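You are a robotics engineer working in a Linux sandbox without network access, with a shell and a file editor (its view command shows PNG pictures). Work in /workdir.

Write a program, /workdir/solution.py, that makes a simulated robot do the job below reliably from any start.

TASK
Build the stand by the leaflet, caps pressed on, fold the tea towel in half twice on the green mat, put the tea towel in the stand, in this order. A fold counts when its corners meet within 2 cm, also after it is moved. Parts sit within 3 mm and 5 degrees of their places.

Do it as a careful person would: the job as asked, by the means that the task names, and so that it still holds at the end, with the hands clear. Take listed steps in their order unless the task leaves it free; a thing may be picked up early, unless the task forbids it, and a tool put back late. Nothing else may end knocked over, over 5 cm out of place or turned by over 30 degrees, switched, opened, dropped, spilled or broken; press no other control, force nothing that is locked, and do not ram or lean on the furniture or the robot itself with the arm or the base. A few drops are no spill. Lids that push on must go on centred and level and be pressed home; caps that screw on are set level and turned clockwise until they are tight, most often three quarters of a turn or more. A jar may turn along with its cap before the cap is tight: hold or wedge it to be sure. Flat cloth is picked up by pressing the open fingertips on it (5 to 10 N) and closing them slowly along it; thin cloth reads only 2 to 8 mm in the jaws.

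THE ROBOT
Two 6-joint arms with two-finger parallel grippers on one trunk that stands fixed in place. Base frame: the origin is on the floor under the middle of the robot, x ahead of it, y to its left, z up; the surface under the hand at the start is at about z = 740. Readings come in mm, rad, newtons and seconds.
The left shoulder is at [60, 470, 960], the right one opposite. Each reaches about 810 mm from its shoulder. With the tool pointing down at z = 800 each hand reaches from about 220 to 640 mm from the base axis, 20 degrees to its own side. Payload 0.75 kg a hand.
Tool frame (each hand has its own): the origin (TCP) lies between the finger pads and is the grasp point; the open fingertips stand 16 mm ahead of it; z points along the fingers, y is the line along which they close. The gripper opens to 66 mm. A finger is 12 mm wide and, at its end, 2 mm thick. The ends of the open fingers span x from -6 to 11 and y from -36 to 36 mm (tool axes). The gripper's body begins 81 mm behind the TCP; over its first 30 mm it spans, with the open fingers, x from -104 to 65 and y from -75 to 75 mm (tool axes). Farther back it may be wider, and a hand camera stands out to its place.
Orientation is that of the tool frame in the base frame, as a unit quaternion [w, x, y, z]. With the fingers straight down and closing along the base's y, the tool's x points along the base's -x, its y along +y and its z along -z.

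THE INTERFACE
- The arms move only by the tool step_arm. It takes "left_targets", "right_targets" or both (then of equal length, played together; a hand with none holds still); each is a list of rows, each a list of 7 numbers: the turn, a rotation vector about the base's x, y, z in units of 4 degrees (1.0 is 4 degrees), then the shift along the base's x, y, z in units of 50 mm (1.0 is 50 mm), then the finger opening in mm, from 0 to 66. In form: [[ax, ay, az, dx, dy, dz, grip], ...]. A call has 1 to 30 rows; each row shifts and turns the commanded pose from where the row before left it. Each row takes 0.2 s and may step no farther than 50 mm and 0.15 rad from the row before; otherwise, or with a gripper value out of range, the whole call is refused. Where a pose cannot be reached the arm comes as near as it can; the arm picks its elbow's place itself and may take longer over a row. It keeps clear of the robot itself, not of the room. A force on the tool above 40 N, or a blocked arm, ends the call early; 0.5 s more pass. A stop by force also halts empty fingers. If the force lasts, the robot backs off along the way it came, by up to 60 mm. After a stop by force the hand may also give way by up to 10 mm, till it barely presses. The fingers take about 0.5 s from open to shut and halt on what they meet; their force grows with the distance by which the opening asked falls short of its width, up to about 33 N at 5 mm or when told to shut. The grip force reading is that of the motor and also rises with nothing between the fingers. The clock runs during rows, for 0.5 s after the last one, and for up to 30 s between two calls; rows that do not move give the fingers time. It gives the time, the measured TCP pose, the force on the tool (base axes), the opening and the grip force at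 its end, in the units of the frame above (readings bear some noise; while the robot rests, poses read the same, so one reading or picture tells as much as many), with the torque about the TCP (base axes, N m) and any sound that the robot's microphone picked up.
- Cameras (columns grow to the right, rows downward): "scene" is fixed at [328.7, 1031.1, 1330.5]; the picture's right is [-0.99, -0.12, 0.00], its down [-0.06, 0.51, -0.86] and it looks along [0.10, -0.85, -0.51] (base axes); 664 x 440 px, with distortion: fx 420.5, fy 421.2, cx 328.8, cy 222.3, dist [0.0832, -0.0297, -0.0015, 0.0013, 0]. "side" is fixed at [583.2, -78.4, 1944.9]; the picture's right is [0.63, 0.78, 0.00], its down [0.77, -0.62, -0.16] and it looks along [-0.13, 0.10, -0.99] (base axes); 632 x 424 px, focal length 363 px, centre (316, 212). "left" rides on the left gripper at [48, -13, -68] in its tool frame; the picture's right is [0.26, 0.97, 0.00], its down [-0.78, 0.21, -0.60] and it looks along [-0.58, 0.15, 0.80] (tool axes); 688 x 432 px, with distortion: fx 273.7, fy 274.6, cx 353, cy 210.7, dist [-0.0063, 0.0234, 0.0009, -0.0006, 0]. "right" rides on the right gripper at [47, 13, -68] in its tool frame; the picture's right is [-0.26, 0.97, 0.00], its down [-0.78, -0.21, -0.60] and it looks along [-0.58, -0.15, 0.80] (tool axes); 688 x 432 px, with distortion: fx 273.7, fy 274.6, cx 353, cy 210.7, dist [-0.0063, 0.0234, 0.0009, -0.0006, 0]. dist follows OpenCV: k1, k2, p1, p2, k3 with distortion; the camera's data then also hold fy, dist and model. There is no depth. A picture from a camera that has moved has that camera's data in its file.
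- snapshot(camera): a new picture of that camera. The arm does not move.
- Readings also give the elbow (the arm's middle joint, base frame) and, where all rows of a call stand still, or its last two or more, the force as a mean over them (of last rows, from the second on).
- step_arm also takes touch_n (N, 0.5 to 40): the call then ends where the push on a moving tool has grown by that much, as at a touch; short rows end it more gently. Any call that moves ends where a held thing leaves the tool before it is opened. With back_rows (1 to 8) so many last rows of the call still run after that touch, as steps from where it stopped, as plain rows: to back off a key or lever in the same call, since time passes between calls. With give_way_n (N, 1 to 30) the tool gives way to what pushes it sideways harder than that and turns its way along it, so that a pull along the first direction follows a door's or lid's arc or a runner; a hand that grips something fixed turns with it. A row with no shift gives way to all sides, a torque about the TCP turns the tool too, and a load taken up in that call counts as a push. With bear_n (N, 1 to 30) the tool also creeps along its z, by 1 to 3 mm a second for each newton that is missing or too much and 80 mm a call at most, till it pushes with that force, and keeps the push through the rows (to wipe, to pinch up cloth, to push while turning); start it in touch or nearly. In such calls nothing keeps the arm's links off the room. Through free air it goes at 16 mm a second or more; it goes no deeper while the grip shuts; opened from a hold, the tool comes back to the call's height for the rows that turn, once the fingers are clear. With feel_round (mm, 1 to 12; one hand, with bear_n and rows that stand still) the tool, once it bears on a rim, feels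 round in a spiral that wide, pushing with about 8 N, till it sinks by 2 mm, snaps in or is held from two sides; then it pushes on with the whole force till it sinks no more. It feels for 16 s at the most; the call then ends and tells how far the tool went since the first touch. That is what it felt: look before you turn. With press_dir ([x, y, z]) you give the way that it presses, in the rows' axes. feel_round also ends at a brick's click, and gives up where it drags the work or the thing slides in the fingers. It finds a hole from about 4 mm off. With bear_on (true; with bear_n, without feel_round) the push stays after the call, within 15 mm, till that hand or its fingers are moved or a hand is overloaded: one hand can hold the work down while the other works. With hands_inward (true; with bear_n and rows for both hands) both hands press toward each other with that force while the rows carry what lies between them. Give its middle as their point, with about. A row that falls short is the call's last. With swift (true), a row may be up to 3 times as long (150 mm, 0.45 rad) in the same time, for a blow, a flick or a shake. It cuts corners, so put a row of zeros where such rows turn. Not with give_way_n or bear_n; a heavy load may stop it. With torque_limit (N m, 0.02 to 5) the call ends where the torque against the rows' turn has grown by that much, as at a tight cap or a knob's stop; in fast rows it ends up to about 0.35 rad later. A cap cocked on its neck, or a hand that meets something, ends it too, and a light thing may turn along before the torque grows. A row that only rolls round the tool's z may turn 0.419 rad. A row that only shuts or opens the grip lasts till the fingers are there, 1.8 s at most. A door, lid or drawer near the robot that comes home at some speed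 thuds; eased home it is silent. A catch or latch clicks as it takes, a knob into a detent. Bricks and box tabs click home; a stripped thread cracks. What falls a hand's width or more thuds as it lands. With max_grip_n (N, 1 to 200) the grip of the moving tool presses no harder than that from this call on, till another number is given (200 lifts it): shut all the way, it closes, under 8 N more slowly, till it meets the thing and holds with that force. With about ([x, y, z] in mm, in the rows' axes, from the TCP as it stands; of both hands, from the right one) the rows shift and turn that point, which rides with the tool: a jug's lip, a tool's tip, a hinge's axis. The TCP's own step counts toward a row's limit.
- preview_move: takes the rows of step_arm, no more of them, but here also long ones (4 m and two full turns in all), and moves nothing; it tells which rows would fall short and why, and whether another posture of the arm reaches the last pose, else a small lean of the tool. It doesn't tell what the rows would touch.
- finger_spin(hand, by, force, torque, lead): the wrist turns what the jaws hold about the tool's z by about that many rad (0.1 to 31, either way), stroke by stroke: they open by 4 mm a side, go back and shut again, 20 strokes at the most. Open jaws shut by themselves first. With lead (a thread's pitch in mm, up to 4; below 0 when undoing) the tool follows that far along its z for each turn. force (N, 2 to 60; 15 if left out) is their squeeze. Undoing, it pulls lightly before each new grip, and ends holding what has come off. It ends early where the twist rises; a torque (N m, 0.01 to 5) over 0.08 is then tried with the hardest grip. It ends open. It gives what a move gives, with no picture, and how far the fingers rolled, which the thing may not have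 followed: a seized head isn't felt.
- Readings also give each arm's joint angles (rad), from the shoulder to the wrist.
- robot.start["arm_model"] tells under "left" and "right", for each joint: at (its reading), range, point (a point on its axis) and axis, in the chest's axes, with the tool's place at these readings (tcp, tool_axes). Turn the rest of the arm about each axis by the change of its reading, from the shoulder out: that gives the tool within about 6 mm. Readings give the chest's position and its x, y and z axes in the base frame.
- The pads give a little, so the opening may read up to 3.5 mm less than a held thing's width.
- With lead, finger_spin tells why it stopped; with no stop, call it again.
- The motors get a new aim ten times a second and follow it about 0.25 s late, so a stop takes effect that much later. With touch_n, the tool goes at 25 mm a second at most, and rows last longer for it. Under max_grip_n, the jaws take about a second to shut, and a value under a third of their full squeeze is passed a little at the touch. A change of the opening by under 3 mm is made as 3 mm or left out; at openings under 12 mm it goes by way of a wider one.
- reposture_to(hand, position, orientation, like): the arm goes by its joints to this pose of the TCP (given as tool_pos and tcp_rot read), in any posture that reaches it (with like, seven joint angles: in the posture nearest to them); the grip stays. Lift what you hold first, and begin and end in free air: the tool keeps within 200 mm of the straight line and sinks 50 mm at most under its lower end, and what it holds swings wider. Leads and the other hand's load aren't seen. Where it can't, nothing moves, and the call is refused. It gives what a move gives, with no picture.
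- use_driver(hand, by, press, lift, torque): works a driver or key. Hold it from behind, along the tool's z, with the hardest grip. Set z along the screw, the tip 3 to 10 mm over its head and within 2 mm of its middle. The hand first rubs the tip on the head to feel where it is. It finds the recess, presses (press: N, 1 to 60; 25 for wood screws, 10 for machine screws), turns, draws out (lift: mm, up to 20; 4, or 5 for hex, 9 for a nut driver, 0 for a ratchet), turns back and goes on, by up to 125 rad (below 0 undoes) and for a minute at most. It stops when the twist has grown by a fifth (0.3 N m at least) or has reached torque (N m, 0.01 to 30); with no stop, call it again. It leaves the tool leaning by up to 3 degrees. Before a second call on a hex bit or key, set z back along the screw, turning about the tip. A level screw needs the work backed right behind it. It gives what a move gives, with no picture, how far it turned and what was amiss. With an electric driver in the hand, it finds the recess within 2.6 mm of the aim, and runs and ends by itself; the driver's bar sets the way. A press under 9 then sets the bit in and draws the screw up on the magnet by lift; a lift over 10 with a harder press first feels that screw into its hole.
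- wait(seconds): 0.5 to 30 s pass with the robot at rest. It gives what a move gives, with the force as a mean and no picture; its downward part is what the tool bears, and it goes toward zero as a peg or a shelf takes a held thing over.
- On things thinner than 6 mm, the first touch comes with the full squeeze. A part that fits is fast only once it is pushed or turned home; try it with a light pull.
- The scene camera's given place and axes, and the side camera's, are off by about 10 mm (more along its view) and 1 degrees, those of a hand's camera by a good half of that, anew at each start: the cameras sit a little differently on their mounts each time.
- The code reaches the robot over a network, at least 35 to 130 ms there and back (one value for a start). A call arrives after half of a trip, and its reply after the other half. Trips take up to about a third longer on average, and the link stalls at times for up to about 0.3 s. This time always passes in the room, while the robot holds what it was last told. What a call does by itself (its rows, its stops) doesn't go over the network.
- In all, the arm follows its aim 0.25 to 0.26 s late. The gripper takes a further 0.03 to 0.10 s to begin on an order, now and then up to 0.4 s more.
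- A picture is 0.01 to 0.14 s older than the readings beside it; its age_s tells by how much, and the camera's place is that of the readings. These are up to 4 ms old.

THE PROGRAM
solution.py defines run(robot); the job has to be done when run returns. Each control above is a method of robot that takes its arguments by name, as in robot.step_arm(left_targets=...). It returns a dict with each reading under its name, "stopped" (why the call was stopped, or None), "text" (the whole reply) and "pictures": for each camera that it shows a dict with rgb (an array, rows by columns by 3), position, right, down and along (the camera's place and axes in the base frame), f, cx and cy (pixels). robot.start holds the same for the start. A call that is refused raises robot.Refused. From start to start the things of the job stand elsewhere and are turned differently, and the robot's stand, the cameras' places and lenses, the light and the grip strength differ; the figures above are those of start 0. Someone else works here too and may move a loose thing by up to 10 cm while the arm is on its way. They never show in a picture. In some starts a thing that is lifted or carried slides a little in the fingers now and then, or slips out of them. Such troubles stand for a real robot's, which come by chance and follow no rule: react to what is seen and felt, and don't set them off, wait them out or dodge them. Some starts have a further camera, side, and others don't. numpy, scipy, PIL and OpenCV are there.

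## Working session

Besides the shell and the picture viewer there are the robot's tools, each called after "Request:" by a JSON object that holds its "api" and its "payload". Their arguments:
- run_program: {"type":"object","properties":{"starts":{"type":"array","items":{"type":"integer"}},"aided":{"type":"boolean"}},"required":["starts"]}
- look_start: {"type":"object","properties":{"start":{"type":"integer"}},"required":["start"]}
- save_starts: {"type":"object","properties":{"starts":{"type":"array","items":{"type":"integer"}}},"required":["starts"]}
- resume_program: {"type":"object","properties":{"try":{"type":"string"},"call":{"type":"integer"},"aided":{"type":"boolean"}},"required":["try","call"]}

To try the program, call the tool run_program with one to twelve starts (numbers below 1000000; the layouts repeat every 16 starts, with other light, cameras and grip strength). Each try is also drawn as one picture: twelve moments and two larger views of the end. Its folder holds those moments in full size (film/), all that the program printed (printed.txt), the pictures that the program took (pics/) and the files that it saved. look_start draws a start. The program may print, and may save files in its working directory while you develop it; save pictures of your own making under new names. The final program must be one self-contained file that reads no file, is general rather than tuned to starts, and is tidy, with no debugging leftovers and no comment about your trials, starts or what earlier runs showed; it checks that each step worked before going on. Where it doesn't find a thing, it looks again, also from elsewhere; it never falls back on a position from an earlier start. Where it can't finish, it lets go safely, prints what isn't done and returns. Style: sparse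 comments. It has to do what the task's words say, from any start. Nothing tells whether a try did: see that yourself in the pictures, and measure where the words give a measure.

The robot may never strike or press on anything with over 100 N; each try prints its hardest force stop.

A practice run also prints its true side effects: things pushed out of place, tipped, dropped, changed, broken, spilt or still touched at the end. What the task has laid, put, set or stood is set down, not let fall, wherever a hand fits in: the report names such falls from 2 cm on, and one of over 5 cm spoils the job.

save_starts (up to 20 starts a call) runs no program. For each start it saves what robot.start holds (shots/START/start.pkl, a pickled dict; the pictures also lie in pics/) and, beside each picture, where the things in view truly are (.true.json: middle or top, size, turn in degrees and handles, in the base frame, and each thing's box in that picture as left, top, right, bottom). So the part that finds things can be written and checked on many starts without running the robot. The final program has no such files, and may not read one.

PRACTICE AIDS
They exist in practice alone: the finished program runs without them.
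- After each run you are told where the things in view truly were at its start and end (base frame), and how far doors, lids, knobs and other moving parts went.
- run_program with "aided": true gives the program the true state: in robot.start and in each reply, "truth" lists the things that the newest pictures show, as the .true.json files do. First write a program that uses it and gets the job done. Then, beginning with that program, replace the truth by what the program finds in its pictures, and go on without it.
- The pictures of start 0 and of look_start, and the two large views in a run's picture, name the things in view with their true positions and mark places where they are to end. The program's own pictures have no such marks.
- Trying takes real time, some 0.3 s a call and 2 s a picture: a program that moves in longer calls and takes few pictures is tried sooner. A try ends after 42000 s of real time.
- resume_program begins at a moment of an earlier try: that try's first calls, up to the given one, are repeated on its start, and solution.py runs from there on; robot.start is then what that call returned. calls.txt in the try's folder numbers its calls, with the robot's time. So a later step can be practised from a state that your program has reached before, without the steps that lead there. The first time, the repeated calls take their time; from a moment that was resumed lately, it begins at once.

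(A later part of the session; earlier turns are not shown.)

Request:
{"api": "run_program", "payload": {"starts": [378,379,380,381,384,385,386,387,389], "aided": true}}

```text
start 378: the program ran to its end; ended at 683 s after 448 calls; force stops 0; side effects: none; picture: runs/170_start378/film.png
truly, at the start (base frame, mm): stand middle [441.0, -409.0, 779.0], turned -89.0 degrees; long slat middle [285.0, 395.0, 754.0], turned -90.0 degrees; long slat middle [328.0, 395.0, 754.0], turned -90.0 degrees; long slat middle [371.0, 395.0, 754.0], turned -90.0 degrees; long slat middle [413.0, 395.0, 754.0], turned -90.0 degrees; short slat middle [456.0, 435.0, 754.0], turned -90.0 degrees; short slat middle [499.0, 435.0, 754.0], turned -90.0 degrees; short slat middle [630.0, 238.0, 753.0], turned -7.0 degrees; short slat middle [728.0, 476.0, 745.0], turned -80.0 degrees; price board middle [441.0, -409.0, 778.0], turned -89.0 degrees; dowel cap middle [480.0, 270.0, 758.0], turned -90.0 degrees; dowel cap middle [655.0, 333.0, 749.0], turned 128.0 degrees; tea towel middle [415.0, -22.0, 741.0], its own corners [[251.0, 170.0, 741.0], [294.0, -228.0, 741.0], [570.0, -210.0, 741.0], [528.0, 189.0, 741.0]], 100% lying open; green mat top [435.0, -20.0, 740.0], turned -90.0 degrees; stand top [441.0, -409.0, 752.0], turned -89.0 degrees; slat board middle [435.0, 395.0, 744.0], turned -90.0 degrees
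truly, at the end (base frame, mm): stand middle [441.0, -409.0, 779.0], turned -89.0 degrees; long slat middle [285.0, 395.0, 754.0], turned -90.0 degrees; long slat middle [328.0, 395.0, 754.0], turned -90.0 degrees; long slat middle [371.0, 395.0, 754.0], turned -90.0 degrees; long slat middle [413.0, 395.0, 754.0], turned -90.0 degrees; short slat middle [456.0, 435.0, 754.0], turned -90.0 degrees; short slat middle [499.0, 435.0, 754.0], turned -90.0 degrees; short slat middle [630.0, 238.0, 753.0], turned -7.0 degrees; short slat middle [728.0, 476.0, 745.0], turned -80.0 degrees; price board middle [441.0, -600.0, 766.0], turned -180.0 degrees; dowel cap middle [480.0, 270.0, 758.0], turned -90.0 degrees; dowel cap middle [655.0, 333.0, 749.0], turned 128.0 degrees; tea towel middle [413.0, -408.0, 758.0], its own corners [[311.0, -360.0, 753.0], [310.0, -356.0, 764.0], [311.0, -353.0, 757.0], [320.0, -352.0, 755.0]], 25% lying open; green mat top [435.0, -20.0, 740.0], turned -90.0 degrees; stand top [441.0, -409.0, 752.0], turned -89.0 degrees; slat board middle [435.0, 395.0, 744.0], turned -90.0 degrees

start 379: the program ran to its end; ended at 850 s after 531 calls; force stops 2, the hardest at 46 N; side effects: stand header on the floor; stand base is still touched; picture: runs/170_start379/film.png
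truly, at the start (base frame, mm): stand middle [446.0, -311.0, 779.0], turned -92.0 degrees; long slat middle [307.0, 431.0, 754.0], turned -80.0 degrees; long slat middle [349.0, 439.0, 754.0], turned -80.0 degrees; long slat middle [391.0, 447.0, 754.0], turned -80.0 degrees; long slat middle [433.0, 454.0, 754.0], turned -80.0 degrees; short slat middle [468.0, 502.0, 754.0], turned -80.0 degrees; short slat middle [510.0, 509.0, 754.0], turned -80.0 degrees; short slat middle [552.0, 517.0, 754.0], turned -80.0 degrees; short slat middle [639.0, 469.0, 751.0], turned -72.0 degrees; price board middle [446.0, -311.0, 778.0], turned -92.0 degrees; dowel cap middle [578.0, 361.0, 758.0], turned 63.0 degrees; dowel cap middle [614.0, 301.0, 749.0], turned -111.0 degrees; tea towel middle [456.0, 2.0, 741.0], its own corners [[274.0, 176.0, 741.0], [357.0, -210.0, 762.0], [628.0, -169.0, 741.0], [547.0, 223.0, 741.0]], 100% lying open; green mat top [435.0, 30.0, 740.0], turned -90.0 degrees; stand top [446.0, -311.0, 752.0], turned -92.0 degrees; slat board middle [455.0, 458.0, 744.0], turned -80.0 degrees
truly, at the end (base frame, mm): stand middle [340.0, -600.0, 779.0], turned -136.0 degrees; long slat middle [307.0, 431.0, 754.0], turned -80.0 degrees; long slat middle [349.0, 439.0, 754.0], turned -80.0 degrees; long slat middle [391.0, 447.0, 754.0], turned -80.0 degrees; long slat middle [433.0, 454.0, 754.0], turned -80.0 degrees; short slat middle [468.0, 502.0, 754.0], turned -80.0 degrees; short slat middle [510.0, 509.0, 754.0], turned -80.0 degrees; short slat middle [552.0, 517.0, 754.0], turned -80.0 degrees; short slat middle [639.0, 469.0, 751.0], turned -72.0 degrees; price board middle [473.0, -905.0, 7.0], turned 68.0 degrees; dowel cap middle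 [578.0, 361.0, 758.0], turned 63.0 degrees; dowel cap middle [614.0, 301.0, 749.0], turned -111.0 degrees; tea towel middle [456.0, -1.0, 741.0], its own corners [[274.0, 173.0, 741.0], [358.0, -217.0, 741.0], [627.0, -173.0, 741.0], [547.0, 221.0, 741.0]], 100% lying open; green mat top [435.0, 30.0, 740.0], turned -90.0 degrees; stand top [340.0, -600.0, 751.0], turned -136.0 degrees; slat board middle [455.0, 458.0, 744.0], turned -80.0 degrees
Stopped at clearing the base: the price board was not found. Not done: clearing the base, the first fold, the second fold, smoothing the hem, matching the corners, putting the towel in the stand.

start 380: the program ran to its end; ended at 663 s after 453 calls; force stops 0; side effects: none; picture: runs/170_start380/film.png
truly, at the start (base frame, mm): stand middle [481.0, -457.0, 779.0], turned -79.0 degrees; long slat middle [315.0, 302.0, 745.0], turned 96.0 degrees; long slat middle [391.0, 348.0, 754.0], turned -82.0 degrees; long slat middle [434.0, 354.0, 754.0], turned -82.0 degrees; long slat middle [476.0, 360.0, 754.0], turned -82.0 degrees; short slat middle [513.0, 406.0, 754.0], turned -82.0 degrees; short slat middle [555.0, 412.0, 754.0], turned -82.0 degrees; short slat middle [597.0, 418.0, 754.0], turned -82.0 degrees; short slat middle [680.0, 393.0, 751.0], turned -69.0 degrees; price board middle [481.0, -457.0, 778.0], turned -79.0 degrees; dowel cap middle [575.0, 238.0, 758.0], turned -51.0 degrees; dowel cap middle [651.0, 239.0, 758.0], turned 46.0 degrees; tea towel middle [481.0, -37.0, 741.0], its own corners [[408.0, 201.0, 757.0], [288.0, -178.0, 741.0], [550.0, -270.0, 741.0], [668.0, 111.0, 741.0]], 100% lying open; green mat top [485.0, -70.0, 740.0], turned -90.0 degrees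; stand top [481.0, -457.0, 752.0], turned -79.0 degrees; slat board middle [497.0, 363.0, 744.0], turned -82.0 degrees
truly, at the end (base frame, mm): stand middle [481.0, -457.0, 779.0], turned -79.0 degrees; long slat middle [315.0, 302.0, 745.0], turned 96.0 degrees; long slat middle [391.0, 348.0, 754.0], turned -82.0 degrees; long slat middle [434.0, 354.0, 754.0], turned -82.0 degrees; long slat middle [476.0, 360.0, 754.0], turned -82.0 degrees; short slat middle [513.0, 406.0, 754.0], turned -82.0 degrees; short slat middle [555.0, 412.0, 754.0], turned -82.0 degrees; short slat middle [597.0, 418.0, 754.0], turned -82.0 degrees; short slat middle [680.0, 393.0, 751.0], turned -69.0 degrees; price board middle [515.0, -645.0, 766.0], turned -169.0 degrees; dowel cap middle [575.0, 238.0, 758.0], turned -51.0 degrees; dowel cap middle [651.0, 239.0, 758.0], turned 46.0 degrees; tea towel middle [451.0, -454.0, 758.0], its own corners [[344.0, -416.0, 753.0], [346.0, -419.0, 761.0], [341.0, -419.0, 756.0], [344.0, -417.0, 754.0]], 27% lying open; green mat top [485.0, -70.0, 740.0], turned -90.0 degrees; stand top [481.0, -457.0, 752.0], turned -79.0 degrees; slat board middle [497.0, 363.0, 744.0], turned -82.0 degrees

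start 381: the program ran to its end; ended at 651 s after 438 calls; force stops 0; side effects: none; picture: runs/170_start381/film.png
truly, at the start (base frame, mm): stand middle [410.0, -343.0, 779.0], turned -89.0 degrees; long slat middle [281.0, 477.0, 754.0], turned -93.0 degrees; long slat middle [324.0, 475.0, 754.0], turned -93.0 degrees; long slat middle [367.0, 472.0, 754.0], turned -93.0 degrees; long slat middle [409.0, 470.0, 754.0], turned -93.0 degrees; short slat middle [746.0, 437.0, 745.0], turned 68.0 degrees; short slat middle [497.0, 506.0, 754.0], turned -93.0 degrees; short slat middle [539.0, 504.0, 754.0], turned -93.0 degrees; short slat middle [582.0, 502.0, 754.0], turned -93.0 degrees; price board middle [410.0, -343.0, 778.0], turned -89.0 degrees; dowel cap middle [452.0, 323.0, 758.0], turned -36.0 degrees; dowel cap middle [568.0, 324.0, 758.0], turned 119.0 degrees; tea towel middle [412.0, -16.0, 741.0], its own corners [[233.0, 162.0, 741.0], [308.0, -231.0, 742.0], [582.0, -190.0, 741.0], [507.0, 205.0, 741.0]], 100% lying open; green mat top [435.0, 30.0, 740.0], turned -90.0 degrees; stand top [410.0, -343.0, 752.0], turned -89.0 degrees; slat board middle [431.0, 469.0, 744.0], turned -93.0 degrees
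truly, at the end (base frame, mm): stand middle [410.0, -343.0, 779.0], turned -89.0 degrees; long slat middle [281.0, 477.0, 754.0], turned -93.0 degrees; long slat middle [324.0, 475.0, 754.0], turned -93.0 degrees; long slat middle [367.0, 472.0, 754.0], turned -93.0 degrees; long slat middle [409.0, 470.0, 754.0], turned -93.0 degrees; short slat middle [746.0, 437.0, 745.0], turned 68.0 degrees; short slat middle [497.0, 506.0, 754.0], turned -93.0 degrees; short slat middle [539.0, 504.0, 754.0], turned -93.0 degrees; short slat middle [582.0, 502.0, 754.0], turned -93.0 degrees; price board middle [410.0, -534.0, 766.0], turned -179.0 degrees; dowel cap middle [452.0, 323.0, 758.0], turned -36.0 degrees; dowel cap middle [568.0, 324.0, 758.0], turned 119.0 degrees; tea towel middle [378.0, -337.0, 758.0], its own corners [[286.0, -277.0, 753.0], [284.0, -276.0, 762.0], [279.0, -277.0, 757.0], [285.0, -279.0, 754.0]], 27% lying open; green mat top [435.0, 30.0, 740.0], turned -90.0 degrees; stand top [410.0, -343.0, 752.0], turned -89.0 degrees; slat board middle [431.0, 469.0, 744.0], turned -93.0 degrees

start 384: the program ran to its end; ended at 701 s after 475 calls; force stops 0; side effects: none; picture: runs/170_start384/film.png
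truly, at the start (base frame, mm): stand middle [499.0, -344.0, 779.0], turned -98.0 degrees; long slat middle [328.0, 432.0, 754.0], turned -87.0 degrees; long slat middle [371.0, 435.0, 754.0], turned -87.0 degrees; long slat middle [414.0, 437.0, 754.0], turned -87.0 degrees; long slat middle [457.0, 440.0, 754.0], turned -87.0 degrees; short slat middle [497.0, 482.0, 754.0], turned -87.0 degrees; short slat middle [540.0, 484.0, 754.0], turned -87.0 degrees; short slat middle [583.0, 486.0, 754.0], turned -87.0 degrees; short slat middle [628.0, 520.0, 754.0], turned 86.0 degrees; price board middle [499.0, -344.0, 778.0], turned -98.0 degrees; dowel cap middle [514.0, 295.0, 758.0], turned -160.0 degrees; dowel cap middle [628.0, 310.0, 758.0], turned -46.0 degrees; tea towel middle [433.0, 32.0, 741.0], its own corners [[327.0, 261.0, 741.0], [262.0, -134.0, 733.0], [532.0, -190.0, 741.0], [599.0, 205.0, 741.0]], 100% lying open; green mat top [485.0, 30.0, 740.0], turned -90.0 degrees; stand top [499.0, -344.0, 752.0], turned -98.0 degrees
truly, at the end (base frame, mm): stand middle [499.0, -344.0, 779.0], turned -98.0 degrees; long slat middle [328.0, 432.0, 754.0], turned -87.0 degrees; long slat middle [371.0, 435.0, 754.0], turned -87.0 degrees; long slat middle [414.0, 437.0, 754.0], turned -87.0 degrees; long slat middle [457.0, 440.0, 754.0], turned -87.0 degrees; short slat middle [497.0, 482.0, 754.0], turned -87.0 degrees; short slat middle [540.0, 484.0, 754.0], turned -87.0 degrees; short slat middle [583.0, 486.0, 754.0], turned -87.0 degrees; short slat middle [628.0, 520.0, 754.0], turned 86.0 degrees; price board middle [471.0, -533.0, 766.0], turned 172.0 degrees; dowel cap middle [514.0, 295.0, 758.0], turned -160.0 degrees; dowel cap middle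 [628.0, 310.0, 758.0], turned -46.0 degrees; tea towel middle [484.0, -342.0, 758.0], its own corners [[393.0, -274.0, 753.0], [399.0, -274.0, 765.0], [395.0, -274.0, 757.0], [397.0, -270.0, 755.0]], 26% lying open; green mat top [485.0, 30.0, 740.0], turned -90.0 degrees; stand top [499.0, -344.0, 752.0], turned -98.0 degrees; slat board middle [478.0, 441.0, 744.0], turned -87.0 degrees

start 385: the program ran to its end; ended at 704 s after 473 calls; force stops 0; side effects: none; picture: runs/170_start385/film.png
truly, at the start (base frame, mm): stand middle [416.0, -447.0, 779.0], turned -88.0 degrees; long slat middle [296.0, 313.0, 755.0], turned -88.0 degrees; long slat middle [339.0, 314.0, 755.0], turned -88.0 degrees; long slat middle [381.0, 316.0, 755.0], turned -88.0 degrees; long slat middle [424.0, 317.0, 755.0], turned -88.0 degrees; short slat middle [466.0, 358.0, 755.0], turned -88.0 degrees; short slat middle [746.0, 321.0, 745.0], turned 77.0 degrees; short slat middle [554.0, 219.0, 755.0], turned -89.0 degrees; short slat middle [638.0, 433.0, 745.0], turned -80.0 degrees; price board middle [416.0, -447.0, 778.0], turned -88.0 degrees; dowel cap middle [470.0, 206.0, 759.0], turned -132.0 degrees; dowel cap middle [596.0, 245.0, 759.0], turned -10.0 degrees; tea towel middle [420.0, -58.0, 741.0], its own corners [[224.0, 101.0, 741.0], [339.0, -283.0, 741.0], [607.0, -213.0, 741.0], [492.0, 171.0, 740.0]], 100% lying open; green mat top [435.0, -70.0, 740.0], turned -90.0 degrees; stand top [416.0, -447.0, 752.0], turned -88.0 degrees; slat board middle [446.0, 317.0, 745.0], turned -88.0 degrees
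truly, at the end (base frame, mm): stand middle [416.0, -447.0, 779.0], turned -88.0 degrees; long slat middle [295.0, 313.0, 754.0], turned -89.0 degrees; long slat middle [337.0, 314.0, 754.0], turned -89.0 degrees; long slat middle [380.0, 315.0, 754.0], turned -89.0 degrees; long slat middle [423.0, 315.0, 754.0], turned -89.0 degrees; short slat middle [465.0, 356.0, 754.0], turned -89.0 degrees; short slat middle [746.0, 321.0, 745.0], turned 77.0 degrees; short slat middle [552.0, 217.0, 754.0], turned -90.0 degrees; short slat middle [638.0, 433.0, 745.0], turned -80.0 degrees; price board middle [419.0, -639.0, 766.0], turned -179.0 degrees; dowel cap middle [468.0, 204.0, 758.0], turned -133.0 degrees; dowel cap middle [594.0, 243.0, 758.0], turned -11.0 degrees; tea towel middle [393.0, -448.0, 758.0], its own corners [[291.0, -402.0, 753.0], [296.0, -393.0, 766.0], [292.0, -392.0, 757.0], [292.0, -400.0, 754.0]], 26% lying open; green mat top [435.0, -70.0, 740.0], turned -90.0 degrees; stand top [416.0, -447.0, 752.0], turned -88.0 degrees; slat board middle [445.0, 316.0, 744.0], turned -89.0 degrees

start 386: the program ran to its end; ended at 829 s after 531 calls; force stops 0; side effects: none; picture: runs/170_start386/film.png
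truly, at the start (base frame, mm): stand middle [503.0, -452.0, 779.0], turned -92.0 degrees; long slat middle [317.0, 219.0, 754.0], turned 80.0 degrees; long slat middle [376.0, 346.0, 754.0], turned -91.0 degrees; long slat middle [419.0, 346.0, 754.0], turned -91.0 degrees; long slat middle [462.0, 345.0, 754.0], turned -91.0 degrees; short slat middle [505.0, 384.0, 754.0], turned -91.0 degrees; short slat middle [548.0, 384.0, 754.0], turned -91.0 degrees; short slat middle [628.0, 419.0, 754.0], turned -96.0 degrees; short slat middle [716.0, 313.0, 745.0], turned 92.0 degrees; price board middle [503.0, -452.0, 778.0], turned -92.0 degrees; dowel cap middle [547.0, 194.0, 758.0], turned 164.0 degrees; dowel cap middle [609.0, 207.0, 758.0], turned 115.0 degrees; tea towel middle [490.0, -91.0, 741.0], its own corners [[287.0, 60.0, 741.0], [418.0, -320.0, 741.0], [683.0, -240.0, 745.0], [553.0, 140.0, 741.0]], 100% lying open; green mat top [485.0, -70.0, 740.0], turned -90.0 degrees; stand top [503.0, -452.0, 752.0], turned -92.0 degrees
truly, at the end (base frame, mm): stand middle [503.0, -452.0, 779.0], turned -92.0 degrees; long slat middle [317.0, 219.0, 754.0], turned 80.0 degrees; long slat middle [376.0, 346.0, 754.0], turned -91.0 degrees; long slat middle [419.0, 346.0, 754.0], turned -91.0 degrees; long slat middle [462.0, 345.0, 754.0], turned -91.0 degrees; short slat middle [505.0, 384.0, 754.0], turned -91.0 degrees; short slat middle [548.0, 384.0, 754.0], turned -91.0 degrees; short slat middle [628.0, 419.0, 754.0], turned -96.0 degrees; short slat middle [716.0, 313.0, 745.0], turned 92.0 degrees; price board middle [496.0, -640.0, 766.0], turned 178.0 degrees; dowel cap middle [547.0, 194.0, 758.0], turned 164.0 degrees; dowel cap middle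 [609.0, 207.0, 758.0], turned 115.0 degrees; tea towel middle [477.0, -452.0, 758.0], its own corners [[382.0, -400.0, 753.0], [379.0, -397.0, 765.0], [370.0, -391.0, 756.0], [381.0, -400.0, 755.0]], 27% lying open; green mat top [485.0, -70.0, 740.0], turned -90.0 degrees; stand top [503.0, -452.0, 752.0], turned -92.0 degrees; slat board middle [483.0, 345.0, 744.0], turned -91.0 degrees

start 387: the program ran to its end; ended at 762 s after 493 calls; force stops 0; side effects: none; picture: runs/170_start387/film.png
truly, at the start (base frame, mm): stand middle [405.0, -316.0, 779.0], turned -94.0 degrees; long slat middle [285.0, 445.0, 754.0], turned -90.0 degrees; long slat middle [328.0, 445.0, 754.0], turned -90.0 degrees; long slat middle [371.0, 445.0, 754.0], turned -90.0 degrees; long slat middle [413.0, 445.0, 754.0], turned -90.0 degrees; short slat middle [456.0, 485.0, 754.0], turned -90.0 degrees; short slat middle [499.0, 485.0, 754.0], turned -90.0 degrees; short slat middle [542.0, 485.0, 754.0], turned -90.0 degrees; short slat middle [621.0, 513.0, 751.0], turned -103.0 degrees; price board middle [405.0, -316.0, 778.0], turned -94.0 degrees; dowel cap middle [459.0, 288.0, 758.0], turned 162.0 degrees; dowel cap middle [674.0, 352.0, 749.0], turned -136.0 degrees; tea towel middle [377.0, 69.0, 740.0], its own corners [[295.0, 304.0, 760.0], [210.0, -77.0, 705.0], [453.0, -162.0, 741.0], [559.0, 224.0, 741.0]], 100% lying open; green mat top [435.0, 30.0, 740.0], turned -90.0 degrees; stand top [405.0, -316.0, 752.0], turned -94.0 degrees; slat board middle [435.0, 445.0, 744.0], turned -90.0 degrees
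truly, at the end (base frame, mm): stand middle [405.0, -316.0, 779.0], turned -94.0 degrees; long slat middle [285.0, 445.0, 754.0], turned -90.0 degrees; long slat middle [328.0, 445.0, 754.0], turned -90.0 degrees; long slat middle [371.0, 445.0, 754.0], turned -90.0 degrees; long slat middle [413.0, 445.0, 754.0], turned -90.0 degrees; short slat middle [456.0, 485.0, 754.0], turned -90.0 degrees; short slat middle [499.0, 485.0, 754.0], turned -90.0 degrees; short slat middle [542.0, 485.0, 754.0], turned -90.0 degrees; short slat middle [621.0, 513.0, 751.0], turned -103.0 degrees; price board middle [392.0, -507.0, 766.0], turned 177.0 degrees; dowel cap middle [459.0, 288.0, 758.0], turned 162.0 degrees; dowel cap middle [674.0, 352.0, 749.0], turned -136.0 degrees; tea towel middle [382.0, -314.0, 758.0], its own corners [[285.0, -261.0, 753.0], [284.0, -263.0, 765.0], [281.0, -261.0, 758.0], [283.0, -260.0, 755.0]], 25% lying open; green mat top [435.0, 30.0, 740.0], turned -90.0 degrees; stand top [405.0, -316.0, 752.0], turned -94.0 degrees; slat board middle [435.0, 445.0, 744.0], turned -90.0 degrees

start 389: the program ran to its end; ended at 691 s after 463 calls; force stops 0; side effects: none; picture: runs/170_start389/film.png
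truly, at the start (base frame, mm): stand middle [500.0, -488.0, 779.0], turned -97.0 degrees; long slat middle [338.0, 315.0, 754.0], turned -89.0 degrees; long slat middle [380.0, 316.0, 754.0], turned -89.0 degrees; long slat middle [423.0, 316.0, 754.0], turned -89.0 degrees; long slat middle [466.0, 317.0, 754.0], turned -89.0 degrees; short slat middle [508.0, 357.0, 754.0], turned -89.0 degrees; short slat middle [551.0, 358.0, 754.0], turned -89.0 degrees; short slat middle [594.0, 358.0, 754.0], turned -89.0 degrees; short slat middle [723.0, 323.0, 751.0], turned 159.0 degrees; price board middle [500.0, -488.0, 778.0], turned -97.0 degrees; dowel cap middle [534.0, 192.0, 758.0], turned -89.0 degrees; dowel cap middle [708.0, 175.0, 749.0], turned 138.0 degrees; tea towel middle [446.0, -78.0, 741.0], its own corners [[371.0, 160.0, 753.0], [257.0, -220.0, 727.0], [515.0, -311.0, 741.0], [633.0, 72.0, 741.0]], 100% lying open; green mat top [485.0, -120.0, 740.0], turned -90.0 degrees; stand top [500.0, -488.0, 752.0], turned -97.0 degrees; slat board middle [488.0, 317.0, 744.0], turned -89.0 degrees
truly, at the end (base frame, mm): stand middle [499.0, -488.0, 779.0], turned -97.0 degrees; long slat middle [338.0, 315.0, 754.0], turned -89.0 degrees; long slat middle [380.0, 316.0, 754.0], turned -89.0 degrees; long slat middle [423.0, 316.0, 754.0], turned -89.0 degrees; long slat middle [466.0, 317.0, 754.0], turned -89.0 degrees; short slat middle [508.0, 357.0, 754.0], turned -89.0 degrees; short slat middle [551.0, 358.0, 754.0], turned -89.0 degrees; short slat middle [594.0, 358.0, 754.0], turned -89.0 degrees; short slat middle [723.0, 323.0, 751.0], turned 159.0 degrees; price board middle [473.0, -677.0, 766.0], turned 173.0 degrees; dowel cap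 middle [534.0, 192.0, 758.0], turned -89.0 degrees; dowel cap middle [708.0, 175.0, 749.0], turned 138.0 degrees; tea towel middle [474.0, -484.0, 758.0], its own corners [[387.0, -413.0, 753.0], [386.0, -417.0, 764.0], [384.0, -411.0, 756.0], [387.0, -415.0, 754.0]], 26% lying open; green mat top [485.0, -120.0, 740.0], turned -90.0 degrees; stand top [499.0, -488.0, 752.0], turned -97.0 degrees; slat board middle [488.0, 317.0, 744.0], turned -89.0 degrees
```

```bash
cd /workdir; python3 dev/t169.py 170; grep -av "^PEEK" runs/170_start379/log.txt | cut -c1-200 | head -70
```

```text
378 T[s18 l6](19,1,11) S[s12 l4](15,0,11) E(9,10) C[s6 l2](10,-4,11) E(6,14) C[s6 l1](6,-5,12) E(-1,15) C[s-0 l1](-1,-4,11) =14
380 T[s18 l13](21,13,9) S[s20 l1](24,2,11) S[s16 l2](20,3,10) E(11,15) C[s6 l4](12,3,11) E(7,17) C[s4 l3](6,2,12) E(1,7) C[s4 l6](1,3,8) =9
381 T[s18 l18](22,15,10) S[s18 l2](25,-2,13) S[s16 l2](19,0,11) E(10,13) C[s8 l3](10,0,11) E(6,16) C[s8 l2](5,-1,10) E(-2,12) C[s4 l0](-2,-1,9) =9
384 T[s18 l6](22,3,10) S[s10 l4](15,3,14) E(9,13) C[s4 l4](9,1,12) E(7,15) C[s2 l3](7,0,12) E(7,16) C[s4 l2](6,-1,12) =13
385 T[s18 l8](23,3,13) S[s18 l0](25,-6,14) S[s14 l2](21,-6,15) E(11,15) C[s6 l2](11,-8,15) E(6,18) C[s0 l0](5,-9,13) =17
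386 T[s14 l20](17,15,8) S[s18 l4](22,-5,9) S[s12 l4](15,-3,10) E(5,10) C[s6 l4](6,-3,10) E(4,12) C[s6 l4](4,-2,10) E(-4,12) C[s6 l4](-3,-3,12) =15
387 T[s14 l10](18,8,10) S[s16 l1](21,-1,12) E(6,14) C[s2 l1](6,-1,12) E(1,14) C[s2 l1](0,1,12) E(0,15) C[s2 l0](-1,2,12) =12
389 T[s14 l13](18,16,8) S[s16 l3](19,4,10) E(9,13) C[s4 l4](8,4,9) E(3,14) C[s2 l3](3,3,11) E(-1,14) C[s2 l3](-1,4,11) =12
[-0.7, -0.9, 11.5, -3.3, -1.0, 0.0, -0.5] [3.2, 3.5, 1.4, 3.8, 4.5, 2.1, 3.0]
   shot 4 left cal t 7.9 [420.3  31.4 910. ]
   shot 6 left cal t 11.0 [417.8  80.  867.8]
   shot 8 left cal t 13.8 [393.8  12.7 917.9]
   shot 10 left cal t 17.8 [471.1  64.3 852.8]
   shot 12 left cal t 20.8 [376.7  64.7 853.6]
   shot 14 left cal t 24.0 [375.9  45.3 866.3]
   shot 16 left cal t 27.1 [355.9  64.9 891.3]
   shot 18 left cal t 31.1 [299.2   1.9 916.8]
   shot 20 left cal t 33.5 [312.  171.2 876.4]
   shot 23 right cal t 40.6 [419.1 -33.5 907.5]
   shot 25 right cal t 43.6 [419.6 -81.2 865.9]
   shot 27 right cal t 46.4 [394.5 -12.5 915.4]
   shot 29 right cal t 50.4 [470.5 -65.8 854.4]
   shot 31 right cal t 53.4 [379.9 -59.6 852.2]
   shot 33 right cal t 56.6 [373.6 -44.2 864.7]
   shot 35 right cal t 59.6 [352.4 -64.5 888.9]
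   shot 37 right cal t 63.7 [298.3  -2.9 914.5]
   shot 39 right cal t 66.1 [ 311.4 -172.8  875.6]
cal left [ 0.51 -0.32  0.51 -2.18  0.16  1.87 -2.66  0.37  4.22 -0.11 -0.16  0.05  0.03  0.01 -0.01 -0.05]
cal right [-1.59 -0.66  0.96  3.34  0.98  0.57 -5.69  0.46  4.19 -0.19 -0.16 -0.    0.03  0.01  0.06 -0.21]
cal pairs 5682 misfit 0.24 [667 663 664 656 662 667 582 663 637 673 666 664 634 660 666 315 640 585]
CHECKPOINT calibrating the hands 40 t 69.3
   shot 42 right survey t 76.4 [ 338.82 -430.85 1044.58]
   shot 45 right survey t 79.6 [ 509.38 -378.72 1042.86]
   shot 47 left look_over_mat t 83.1 [ 307.88  188.53 1005.64]
   shot 50 left look_over_mat t 86.2 [ 457.66  188.32 1005.7 ]
   shot 52 left look_over_mat t 88.2 [ 555.73  210.19 1001.94]
   shot 55 right look_over_mat t 94.7 [ 304.35 -132.96 1003.6 ]
   shot 57 right look_over_mat t 96.9 [ 456.98 -134.1  1004.24]
   shot 59 right look_over_mat t 98.9 [ 539.38 -169.56  990.31]
   covered 1 0 0
   covered -1 0 1
   shot 66 right survey t 112.4 [ 339.05 -430.24 1044.34]
   shot 68 right survey t 114.8 [ 509.54 -379.61 1042.79]
   shot 70 right bar t 117.7 [ 456.31 -313.75  881.05]
BAR price board [ 439.8  -313.29  751.27] 88.06 0.85 1
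TAKE right price board 6.8 [-0.93 -2.1  46.87] [-0.  0.]
   STOP stopped in row 2 (right hand): the force on the tool passed its limit at 46 N (the readings are from after the stop); the commanded pose is now the measured one []
TROUBLE 79 a move was stopped: stopped in row 2 (right hand): the force on the tool passed its limit at 46 N (the readings are from after the stop); the commanded pose is now the measured one | clear_
   STOP stopped in row 2 (right hand): the force on the tool passed its limit at 43 N (the readings are from after the stop); the commanded pose is now the measured one []
TROUBLE 85 a move was stopped: stopped in row 2 (right hand): the force on the tool passed its limit at 43 N (the readings are from after the stop); the commanded pose is now the measured one | free_h
   shot 88 right survey t 154.3 [ 339.17 -431.4  1043.84]
   shot 90 right survey t 156.7 [ 508.72 -380.49 1042.98]
   shot 92 left look_over_mat t 160.3 [ 316.94  173.87 1036.86]
   shot 94 left look_over_mat t 162.5 [ 467.72  173.7  1037.02]
   shot 96 left look_over_mat t 164.5 [ 564.68  195.72 1032.29]
   shot 99 right look_over_mat t 170.9 [ 305.83 -133.65 1003.61]
   shot 101 right look_over_mat t 173.2 [ 456.36 -133.89 1003.24]
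   shot 103 right look_over_mat t 175.2 [ 539.9  -169.15  989.57]
   covered 1 0 0
   covered -1 59 2
   shot 109 right survey t 184.5 [ 525.01 -150.28 1031.  ]
   shot 111 right survey t 186.7 [ 412.86 -110.51 1045.14]
   shot 113 right survey t 189.1 [ 244.3  -111.55 1045.12]
   shot 115 right survey t 192.9 [ 563.31 -378.41 1042.22]
   shot 117 right survey t 195.1 [ 413.38 -374.07 1044.15]
   shot 120 right survey t 198.4 [ 243.29 -373.7  1044.75]
   shot 122 right locate_board t 203.3 [ 473.08 -646.59  940.6 ]
   shot 124 right locate_board t 205.3 [ 473.45 -718.59  947.09]
   shot 126 right locate_board t 207.3 [ 459.54 -780.92  928.89]
   board [21394.1 20560.3 12178.3]
BOARD [ 462.04 -716.14  772.25] -76.44 [0.07 0.57 0.82] 0.6314856 [{'name': 'price board', 'centre': [472.0, -759.0, 890.0], 'size': [220.0, 18.0, 53.0], 'yaw': 109.0, 'tilt': 33, 'foot_top_z': [812.0
   shot 128 right locate_board t 215.6 [ 410.04 -729.08  937.26]
   shot 130 right locate_board t 217.6 [ 478.79 -711.98  943.  ]
   shot 132 right locate_board t 219.6 [ 519.29 -678.03  929.9 ]
   board [ 9640.3 17663.5 13851.5]
BOARD [ 484.02 -720.42  743.2 ] -152.18 [-0.22  0.76  0.61] 0.57882756 [{'name': 'price board', 'centre': [512.0, -686.0, 890.0], 'size': [220.0, 18.0, 53.0], 'yaw': -155.0, 'tilt': 27, 'foot_top_z': 
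   shot 134 right locate_board t 227.0 [ 456.93 -673.21  907.84]
   SOUND 135 heard: thud, thud, thud
   STOP stopped in row 6 (right hand): the held thing left the tool; the commanded pose is now the measured one []
```

View /workdir/runs/170_start379/film.png

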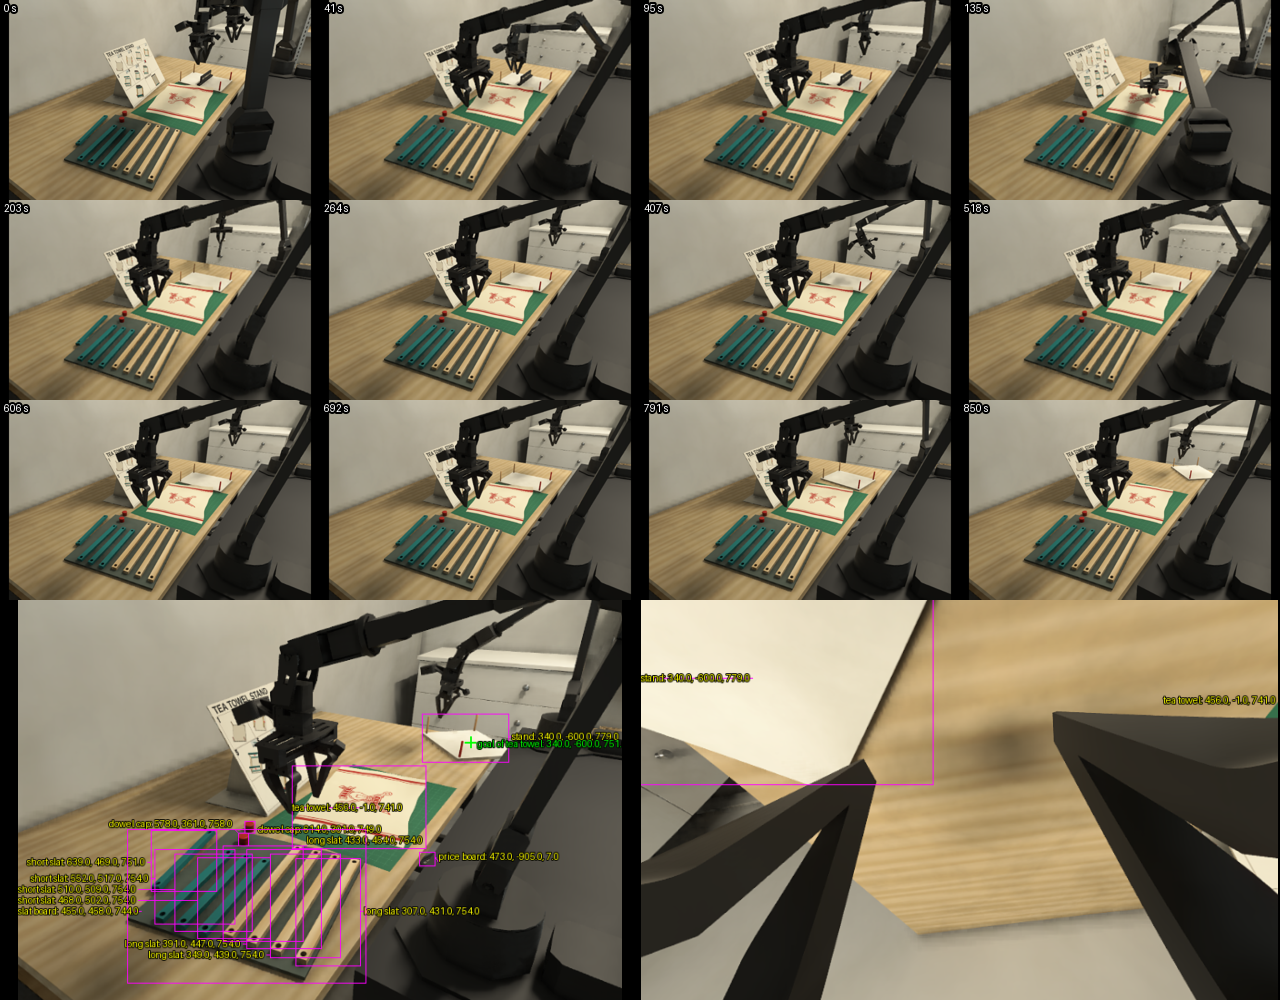

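```bash
cd /workdir && sed -n 60,90p runs/170_start379/calls.txt | cut -c1-160; grep -a "TROUBLE" runs/170_start379/log.txt | cut -c1-20,160-330; cat src/b_arm.py
```

```text
60 102.3 s step_arm
61 102.9 s snapshot
62 107.8 s step_arm
63 109.5 s step_arm
64 110.8 s step_arm
65 112.4 s step_arm
66 112.5 s snapshot
67 114.8 s step_arm
68 114.9 s snapshot
69 117.7 s step_arm
70 117.8 s snapshot
71 119.5 s step_arm
72 123.1 s step_arm
73 124.4 s step_arm
74 125.4 s step_arm
75 126.5 s step_arm
76 130.3 s step_arm
77 135.2 s step_arm
78 136.4 s step_arm
79 137.3 s reposture_to
80 137.4 s snapshot
81 142.9 s step_arm
82 143.8 s step_arm
83 148.2 s step_arm
84 149.6 s step_arm
85 150.5 s reposture_to
86 150.6 s snapshot
87 154.3 s step_arm
88 154.4 s snapshot
89 156.7 s step_arm
90 156.9 s snapshot
TROUBLE 79 a move waded pose is now the measured one | clear_base park_board put lower move move_together
TROUBLE 85 a move waded pose is now the measured one | free_hands lower move move_together
TROUBLE 136 a move wd_up locate_board look travel move move_together
TROUBLE 194 the pric
TROUBLE 250 the pric
TROUBLE 305 the pric
TROUBLE 361 the pric
TROUBLE 416 the pric
TROUBLE 478 the pric


# ---------------------------------------------------------------- arms

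UPPER_ARM, FOREARM, HAND = np.array([59.6, 0.0, 300.0]), 300.0, 199.8
TIP = 16.0
OPEN = 66.0
SIDEWAYS = [0, 3, 5]
JOINT_LOW = np.array([-2.0, -1.6, 0.45, -2.6, 0.15, -2.9])
JOINT_HIGH = np.array([2.0, 1.17, 2.95, 2.6, 2.1, 2.9])
FRICTION, LOAD_FRICTION = rad([0.33, 0.1, 0.38, 0.15, 0.1, 0.2]), rad([0, 0.08, 0, 0, 0, 0])
SAG = rad([0.0, 0.13, 0.085, 0.0, 0.0, 0.0])
GIVE = rad([0.25, 0.25, 0.25, 0.8, 0.6, 0.8])


class Arm:
    """Kinematics, calibration and friction state of one arm."""

    def __init__(self, name, start):
        self.name = name
        self.side = 1 if name == 'left' else -1
        self.shoulder = np.array(start['arm_model'][name]['point'][1]) + start['chest position']
        self.errors = np.zeros(16)
        self.tint = np.ones(3, np.float32)
        self.grip, self.taken = OPEN, None
        self.update(start)
        self.aim, self.steps = self.read.copy(), 0
        self.slack = np.zeros(6)
        self.goal = self.pose
        self.mount = inverse(self.fk(self.read)) @ camera_pose(start['pictures'][name])

    def update(self, reply):
        w, x, y, z = reply[self.name + '_tcp_rot']
        axes = Rotation.from_quat([x, y, z, w]).as_matrix()
        self.read = self.ik(frame(reply[self.name + '_tool_pos'], axes))
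        self.opening = reply[self.name + '_grip_width']
        self.force = np.array(reply[self.name + '_contact_force'])

    def fk(self, q):
        upper = rz(q[0]) @ ry(q[1])
        fore = upper @ ry(q[2])
        axes = fore @ rz(q[3]) @ ry(q[4]) @ rz(q[5])
        return frame(self.shoulder + upper @ UPPER_ARM + FOREARM * fore[:, 2] + HAND * axes[:, 2], axes)

    def ik(self, pose):
        wrist = pose[:3, 3] - HAND * pose[:3, 2] - self.shoulder
        upper, crook = norm(UPPER_ARM), np.arctan2(UPPER_ARM[0], UPPER_ARM[2])
        bend = np.arccos(np.clip((wrist @ wrist - upper ** 2 - FOREARM ** 2) / (2 * upper * FOREARM), -1, 1))
        waist = bearing(wrist)
        lift = (np.arctan2(norm(wrist[:2]), wrist[2]) - crook
                - np.arctan2(FOREARM * np.sin(bend), upper + FOREARM * np.cos(bend)))
        rest = (rz(waist) @ ry(lift + bend + crook)).T @ pose[:3, :3]
        return np.array([waist, lift, bend + crook, bearing(rest[:, 2]),
                         np.arccos(np.clip(rest[2, 2], -1, 1)), np.arctan2(rest[2, 1], -rest[2, 0])])

    def margin(self, pose):
        """How far the nearest joint is from its limit at this pose; below zero it is out of reach."""
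        q = self.ik(pose)
        return min((q - JOINT_LOW).min(), (JOINT_HIGH - q).min())

    @staticmethod
    def load(q):
        """Rough gravity torque on each joint, N m."""
        fore = ry(q[1] + q[2])
        hand = fore @ rz(q[3]) @ ry(q[4])
        lever = np.cross(hand[:, 2], -0.7 * UP)
        elbow = lever[1] + 4.1 * fore[0, 2]
        shoulder = elbow + 0.024 * (ry(q[1]) @ UPPER_ARM)[0]
        return np.array([0.0, shoulder, elbow, lever @ fore[:, 2], lever @ hand[:, 1], 0.0])

    def offsets(self, q, errors=None):
        errors = self.errors if errors is None else errors
        flex = np.r_[0, errors[12:16], 0] * (self.load(q) - [0, 8, 4, 0, 0, 0])
        return rad(errors[:6] + flex)

    def true_camera(self, q, errors=None):
        errors = self.errors if errors is None else errors
        mount = frame(self.mount[:3, 3] + errors[6:9], spin(rad(errors[9:12])) @ self.mount[:3, :3])
        return self.fk(q + self.offsets(q, errors)) @ mount

    @property
    def pose(self):
        return self.fk(self.read + self.offsets(self.read))

    def reading_for(self, pose):
        q = self.ik(pose)
        return q - self.offsets(q)

    def lag(self, q, slack):
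        """How far the joints rest from their aim after moving in the directions slack (-1 to 1)."""
        load = self.load(q)
        return SAG * load - slack * (FRICTION + LOAD_FRICTION * np.abs(load))

    def torques(self, q, force):
        """The joint torques, in N m, with which the fingertips exert a force."""
        tip = apply(self.fk(q), TIP * UP)
        return np.array([(apply(self.fk(q + 1e-3 * joint), TIP * UP) - tip) @ force for joint in np.eye(6)])

    def natural_heading(self, point):
        return bearing(point - self.shoulder)


def camera_pose(picture):
    axes = np.array([picture['right'], picture['down'], picture['along']], float).T
    return frame(picture['position'], Rotation.from_matrix(axes).as_matrix())


class Rig:
    """Moves the arms to true poses and takes pictures."""

    def __init__(self, robot):
        self.robot = robot
        self.left, self.right = Arm('left', robot.start), Arm('right', robot.start)
        self.arms = (self.left, self.right)
        self.snaps = 0
        self.clock = 0.0  #dev
        self.calls = 0  #dev
        self.truth = robot.start.get('truth')  #dev

    def note(self, reply):
        for arm in self.arms:
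            arm.update(reply)
        self.snaps += bool(re.search(r'heard:.*snap', reply['text']))
        self.clock = reply['clock']  #dev
        self.calls += 1  #dev
        self.reply = reply  #dev
        for line in reply['text'].split('\n'):  #dev
            if 'sound' in line.lower() or 'heard' in line.lower(): say('   SOUND', self.calls, line)  #dev
        return reply

    def aim_at(self, arm, q):
        """Gives the arm an absolute aim: steps let its aim drift, and after a stop it is not known."""
        aim = arm.fk(q)
        x, y, z, w = Rotation.from_matrix(aim[:3, :3]).as_quat()
        with contextlib.suppress(self.robot.Refused):
            self.note(self.robot.reposture_to(hand=arm.name, position=aim[:3, 3].tolist(), orientation=[w, x, y, z]))
            arm.aim, arm.steps = q, 0

    def resync(self, arm, pose):
        q = arm.reading_for(pose)
        arm.goal, arm.slack = pose, np.clip((q - arm.read) / rad(0.3), -1, 1)
        self.aim_at(arm, q - arm.lag(q, arm.slack))

    def send(self, aims, grips=None, **options):
        """Plays joint aims, {arm: [q, ...]}, ramping to any new grips; returns why it was stopped, if it was."""
        count, first = len(next(iter(aims.values()))), 0
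        widths = {arm: np.linspace(arm.grip, (grips or {}).get(arm, arm.grip), count + 1)[1:] for arm in aims}
        while first < count:
            rows, part = {}, slice(first, first + 30)
            for arm, path in aims.items():
                poses = [arm.fk(q) for q in [arm.aim] + path[part]]
                rows[arm.name + '_targets'] = [
                    [*(deg(turn_of(b @ inverse(a))) / 4).tolist(), *((b - a)[:3, 3] / 50).tolist(), float(width)]
                    for a, b, width in zip(poses, poses[1:], widths[arm][part])]
                arm.aim, arm.grip, arm.steps = path[part][-1], widths[arm][part][-1], arm.steps + 1
            reply = self.note(self.robot.step_arm(**rows, **options))
            keep('step', self.calls, [(a.name, a.aim.copy(), a.read.copy(), a.force, np.array(reply[a.name + '_moment']), reply.get(a.name + '_mean force'), a.slack.copy()) for a in aims])  #dev
            stopped = reply['stopped'] or ('out of reach' if 'out of reach' in reply['text'] else None)
            if stopped: say('   STOP', stopped, [l for l in reply['text'].split('\n') if 'reach' in l])  #dev
            slip = re.search(r'row (\d+).*left the tool', stopped or '')
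            for arm in aims if stopped else ():
                arm.aim, arm.steps = arm.read, np.inf
            if slip and grips:
                # Cloth that shifts between moving jaws counts as lost.
                first += int(slip[1])
                for arm in aims:
                    arm.grip = widths[arm][first - 1]
                    self.aim_at(arm, aims[arm][first - 1])
            elif stopped:
                for arm in aims:
                    self.resync(arm, arm.pose)
                return stopped
            else:
                first += 30
        return None

    @staticmethod
    def eased(paths, speed):
        """The places on the paths, counted in poses, of rows that ease in and out."""
        spans = np.max([[max(norm((b - a)[:3, 3]), 270 * norm(turn_of(b @ inverse(a))), 1e-3)
                         for a, b in zip(path, path[1:])] for path in paths], axis=0)
        marks, steps = np.r_[0, np.cumsum(spans)], []
        while sum(steps) < marks[-1]:
            steps.insert(0, min(0.2 * speed, 6.0 * 2 ** min(len(steps), 4)))
        if len(steps) > 3:
            steps = [steps[0] / 2] + steps
        return np.interp(np.cumsum(steps) / sum(steps) * marks[-1], marks, np.arange(len(marks)))

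    def follow(self, paths, speed=180.0, pressing=False, push=None, **options):
        """Moves along {arm: [pose, ...]} together, at no speed a row to each pose. push is {arm: the force to exert}."""
        paths = {arm: [arm.goal] + path for arm, path in paths.items()}
        count = len(next(iter(paths.values())))
        places = self.eased(paths.values(), speed) if speed else range(1, count)
        aims, slacks = {}, {}
        for arm, path in paths.items():
            aims[arm] = []
            last, slack = arm.reading_for(path[0]), arm.slack
            for place in places:
                k = min(int(place), count - 2)
                pose = blend(path[k], path[k + 1], place - k)
                q = arm.reading_for(pose)
                if arm.margin(pose) < min(-0.06, arm.margin(path[0]) - 0.01) or abs(q[5] - last[5]) > 1:
                    raise Trouble(f'the {arm.name} arm cannot reach {pose[:3, 3].round()}')
                torque = arm.torques(q, push[arm]) if push else np.zeros(6)
                slack = np.clip(slack + (q - last) / rad(0.1), -1, 1)
                slack[1:3] = np.where(np.abs(torque) > 0.3, np.sign(torque), slack)[1:3]
                if pressing:
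                    slack[1] = max(slack[1], 0.3)
                last = q
                aims[arm].append(q + GIVE * torque - arm.lag(q, slack))
            slacks[arm] = slack
        aims = self.within_limits(aims)
        for arm, path in paths.items():
            arm.goal, arm.slack = path[-1], slacks[arm]
        return self.send(aims, **options)

    @staticmethod
    def within_limits(aims):
        """Splits the rows that would step too far."""
        out = {arm: [] for arm in aims}
        for row in zip(*aims.values()):
            lasts = [out[arm][-1] if out[arm] else arm.aim for arm in aims]
            pairs = [(arm.fk(a), arm.fk(b)) for arm, a, b in zip(aims, lasts, row)]
            parts = int(max(max(norm((b - a)[:3, 3]) / 47, norm(turn_of(b @ inverse(a))) / 0.143) for a, b in pairs)) + 1
            for arm, a, b in zip(aims, lasts, row):
                out[arm] += [a + (b - a) * (k + 1) / parts for k in range(parts)]
        return out

    def move(self, arm, *poses, speed=180.0):
        """A free move; a wide turn of the wrist goes the way that its joint allows."""
        if arm.steps > 10 and arm.goal[2, 3] > TABLE + 120:
            self.aim_at(arm, arm.aim)
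        path = [arm.goal]
        for pose in poses:
            start, roll = path[-1], (arm.ik(path[-1])[5], arm.ik(pose)[5])
            if abs(roll[1] - roll[0]) > 1.5:
                for share in (0.25, 0.5, 0.75):
                    fingers = unit(start[:3, 2] + share * (pose[:3, 2] - start[:3, 2]))
                    axes = spin(np.cross(start[:3, 2], fingers)) @ start[:3, :3]
                    q = arm.ik(frame(blend(start, pose, share)[:3, 3], axes))
                    path.append(arm.fk(np.r_[q[:5], roll[0] + share * (roll[1] - roll[0])]))
            path.append(pose)
        self.move_together({arm: path[1:]}, speed)

    def move_together(self, paths, speed=180.0, **options):
        stopped = self.follow(paths, speed, **options)
        if stopped:
            raise Trouble(f'a move was stopped: {stopped}')

    def settle(self, *arms, within=1.0, tries=5):
        """Works off what friction left of the way to the goal."""
        for _ in range(tries):
            aims = {}
            for arm in arms:
                miss = arm.goal @ inverse(arm.pose)
                if max(norm((arm.goal - arm.pose)[:3, 3]), 130 * norm(turn_of(miss))) < within:
                    continue
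                q = arm.reading_for(arm.goal)
                due = np.abs(q - arm.read) > within * rad([0.055, 0.055, 0.08, 0.15, 0.15, 0.2])
                way = np.sign(q - arm.read)
                onward = due & (way * arm.slack > 0.99)
                arm.slack = np.where(due, way, arm.slack)
                aim = np.where(onward, arm.aim + q - arm.read, np.where(due, q - arm.lag(q, 0.85 * arm.slack), arm.aim))
                aims[arm] = [(arm.aim + aim) / 2, aim]
            if not aims or self.send(aims):
                break
            say('      settle', *[np.r_[(a.goal - a.pose)[:3, 3], deg(turn_of(a.goal @ inverse(a.pose)))] for a in aims])  #dev

    def home_in(self, arm, pose, within):
        """Comes down onto pose again and again, each time with only the joints that are still off."""
        want = arm.reading_for(pose)
        out, radius = toward(want[0]), norm((pose[:3, 3] - arm.shoulder)[:2])
        away = rad([0.6, -1.2, -1.3, 0.8, 2.5, 1.0])
        lag, back = arm.lag(want, -np.sign(away)), arm.lag(want, np.sign(away))
        moving, count, still = np.ones(6, bool), np.zeros(6), arm.aim
        for attempt in range(14):
            rows = [want + away - back] * 2 + [want + share * away - lag for share in (0.5, 0.15, 0)]
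            if self.send({arm: [np.where(moving, row, still) for row in rows]}):
                raise Trouble('the hand was stopped above the stand')
            count += moving
            lag += moving * (arm.read - arm.aim - lag) / np.minimum(count, 3)
            still = arm.aim.copy()
            still[SIDEWAYS] = (arm.read - (lag + back) / 2)[SIDEWAYS]
            miss, turn = apply(pose, TIP * UP) - apply(arm.pose, TIP * UP), turn_of(pose @ inverse(arm.pose))[2]
            allowed = within * (1 + 0.08 * attempt)
            swing = miss @ np.cross(UP, out)
            moving[0] = abs(swing) > allowed
            moving[[1, 2, 4]] = abs(miss @ out) > 1.3 * allowed or abs(miss[2]) > 2
            want[0] = arm.read[0] + moving[0] * swing / radius
            twist = turn - (want[0] - arm.read[0])
            moving[3], moving[5] = False, 130 * abs(twist) > allowed
            want[5] = arm.read[5] - twist
            say('      home', np.array([miss @ out, swing, miss[2], deg(turn)]), moving.astype(int))  #dev
            if not moving.any():
                break
        arm.goal, arm.slack = arm.pose, -np.sign(away)
        arm.slack[SIDEWAYS] = 0
        return still - arm.read

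    def jaws(self, arm, opening, rows=1, **options):
        arm.grip = opening
        self.send({arm: [arm.aim] * rows}, **options)
        return arm.opening

    def shoot(self, arm):
        reply = self.robot.snapshot(camera=arm.name); picture = reply['pictures'][arm.name]; self.truth = reply.get('truth')  #dev
        tag = [f.name for f in traceback.extract_stack() if f.name not in ('shoot', 'look', '<listcomp>')][-1]  #dev
        tag = {'measure_layers': 'open', 'find_stowed': 'stowed', 'prepare': 'cal', 'measure': 'bar', 'take_closed_corner': 'closed'}.get(tag, tag)  #dev
        say('   shot', self.calls + 1, arm.name, tag, 't', self.clock, arm.pose[:3, 3])  #dev
        self.calls += 1  #dev
        keep('shot', self.calls, tag, arm.name, {**picture, 'rgb': packed(picture['rgb']), 'tint': arm.tint}, arm.errors.copy(), arm.mount, arm.opening, self.truth)  #dev
        return Shot(picture, arm)  #dev
        return Shot(self.robot.snapshot(camera=arm.name)['pictures'][arm.name], arm)
```

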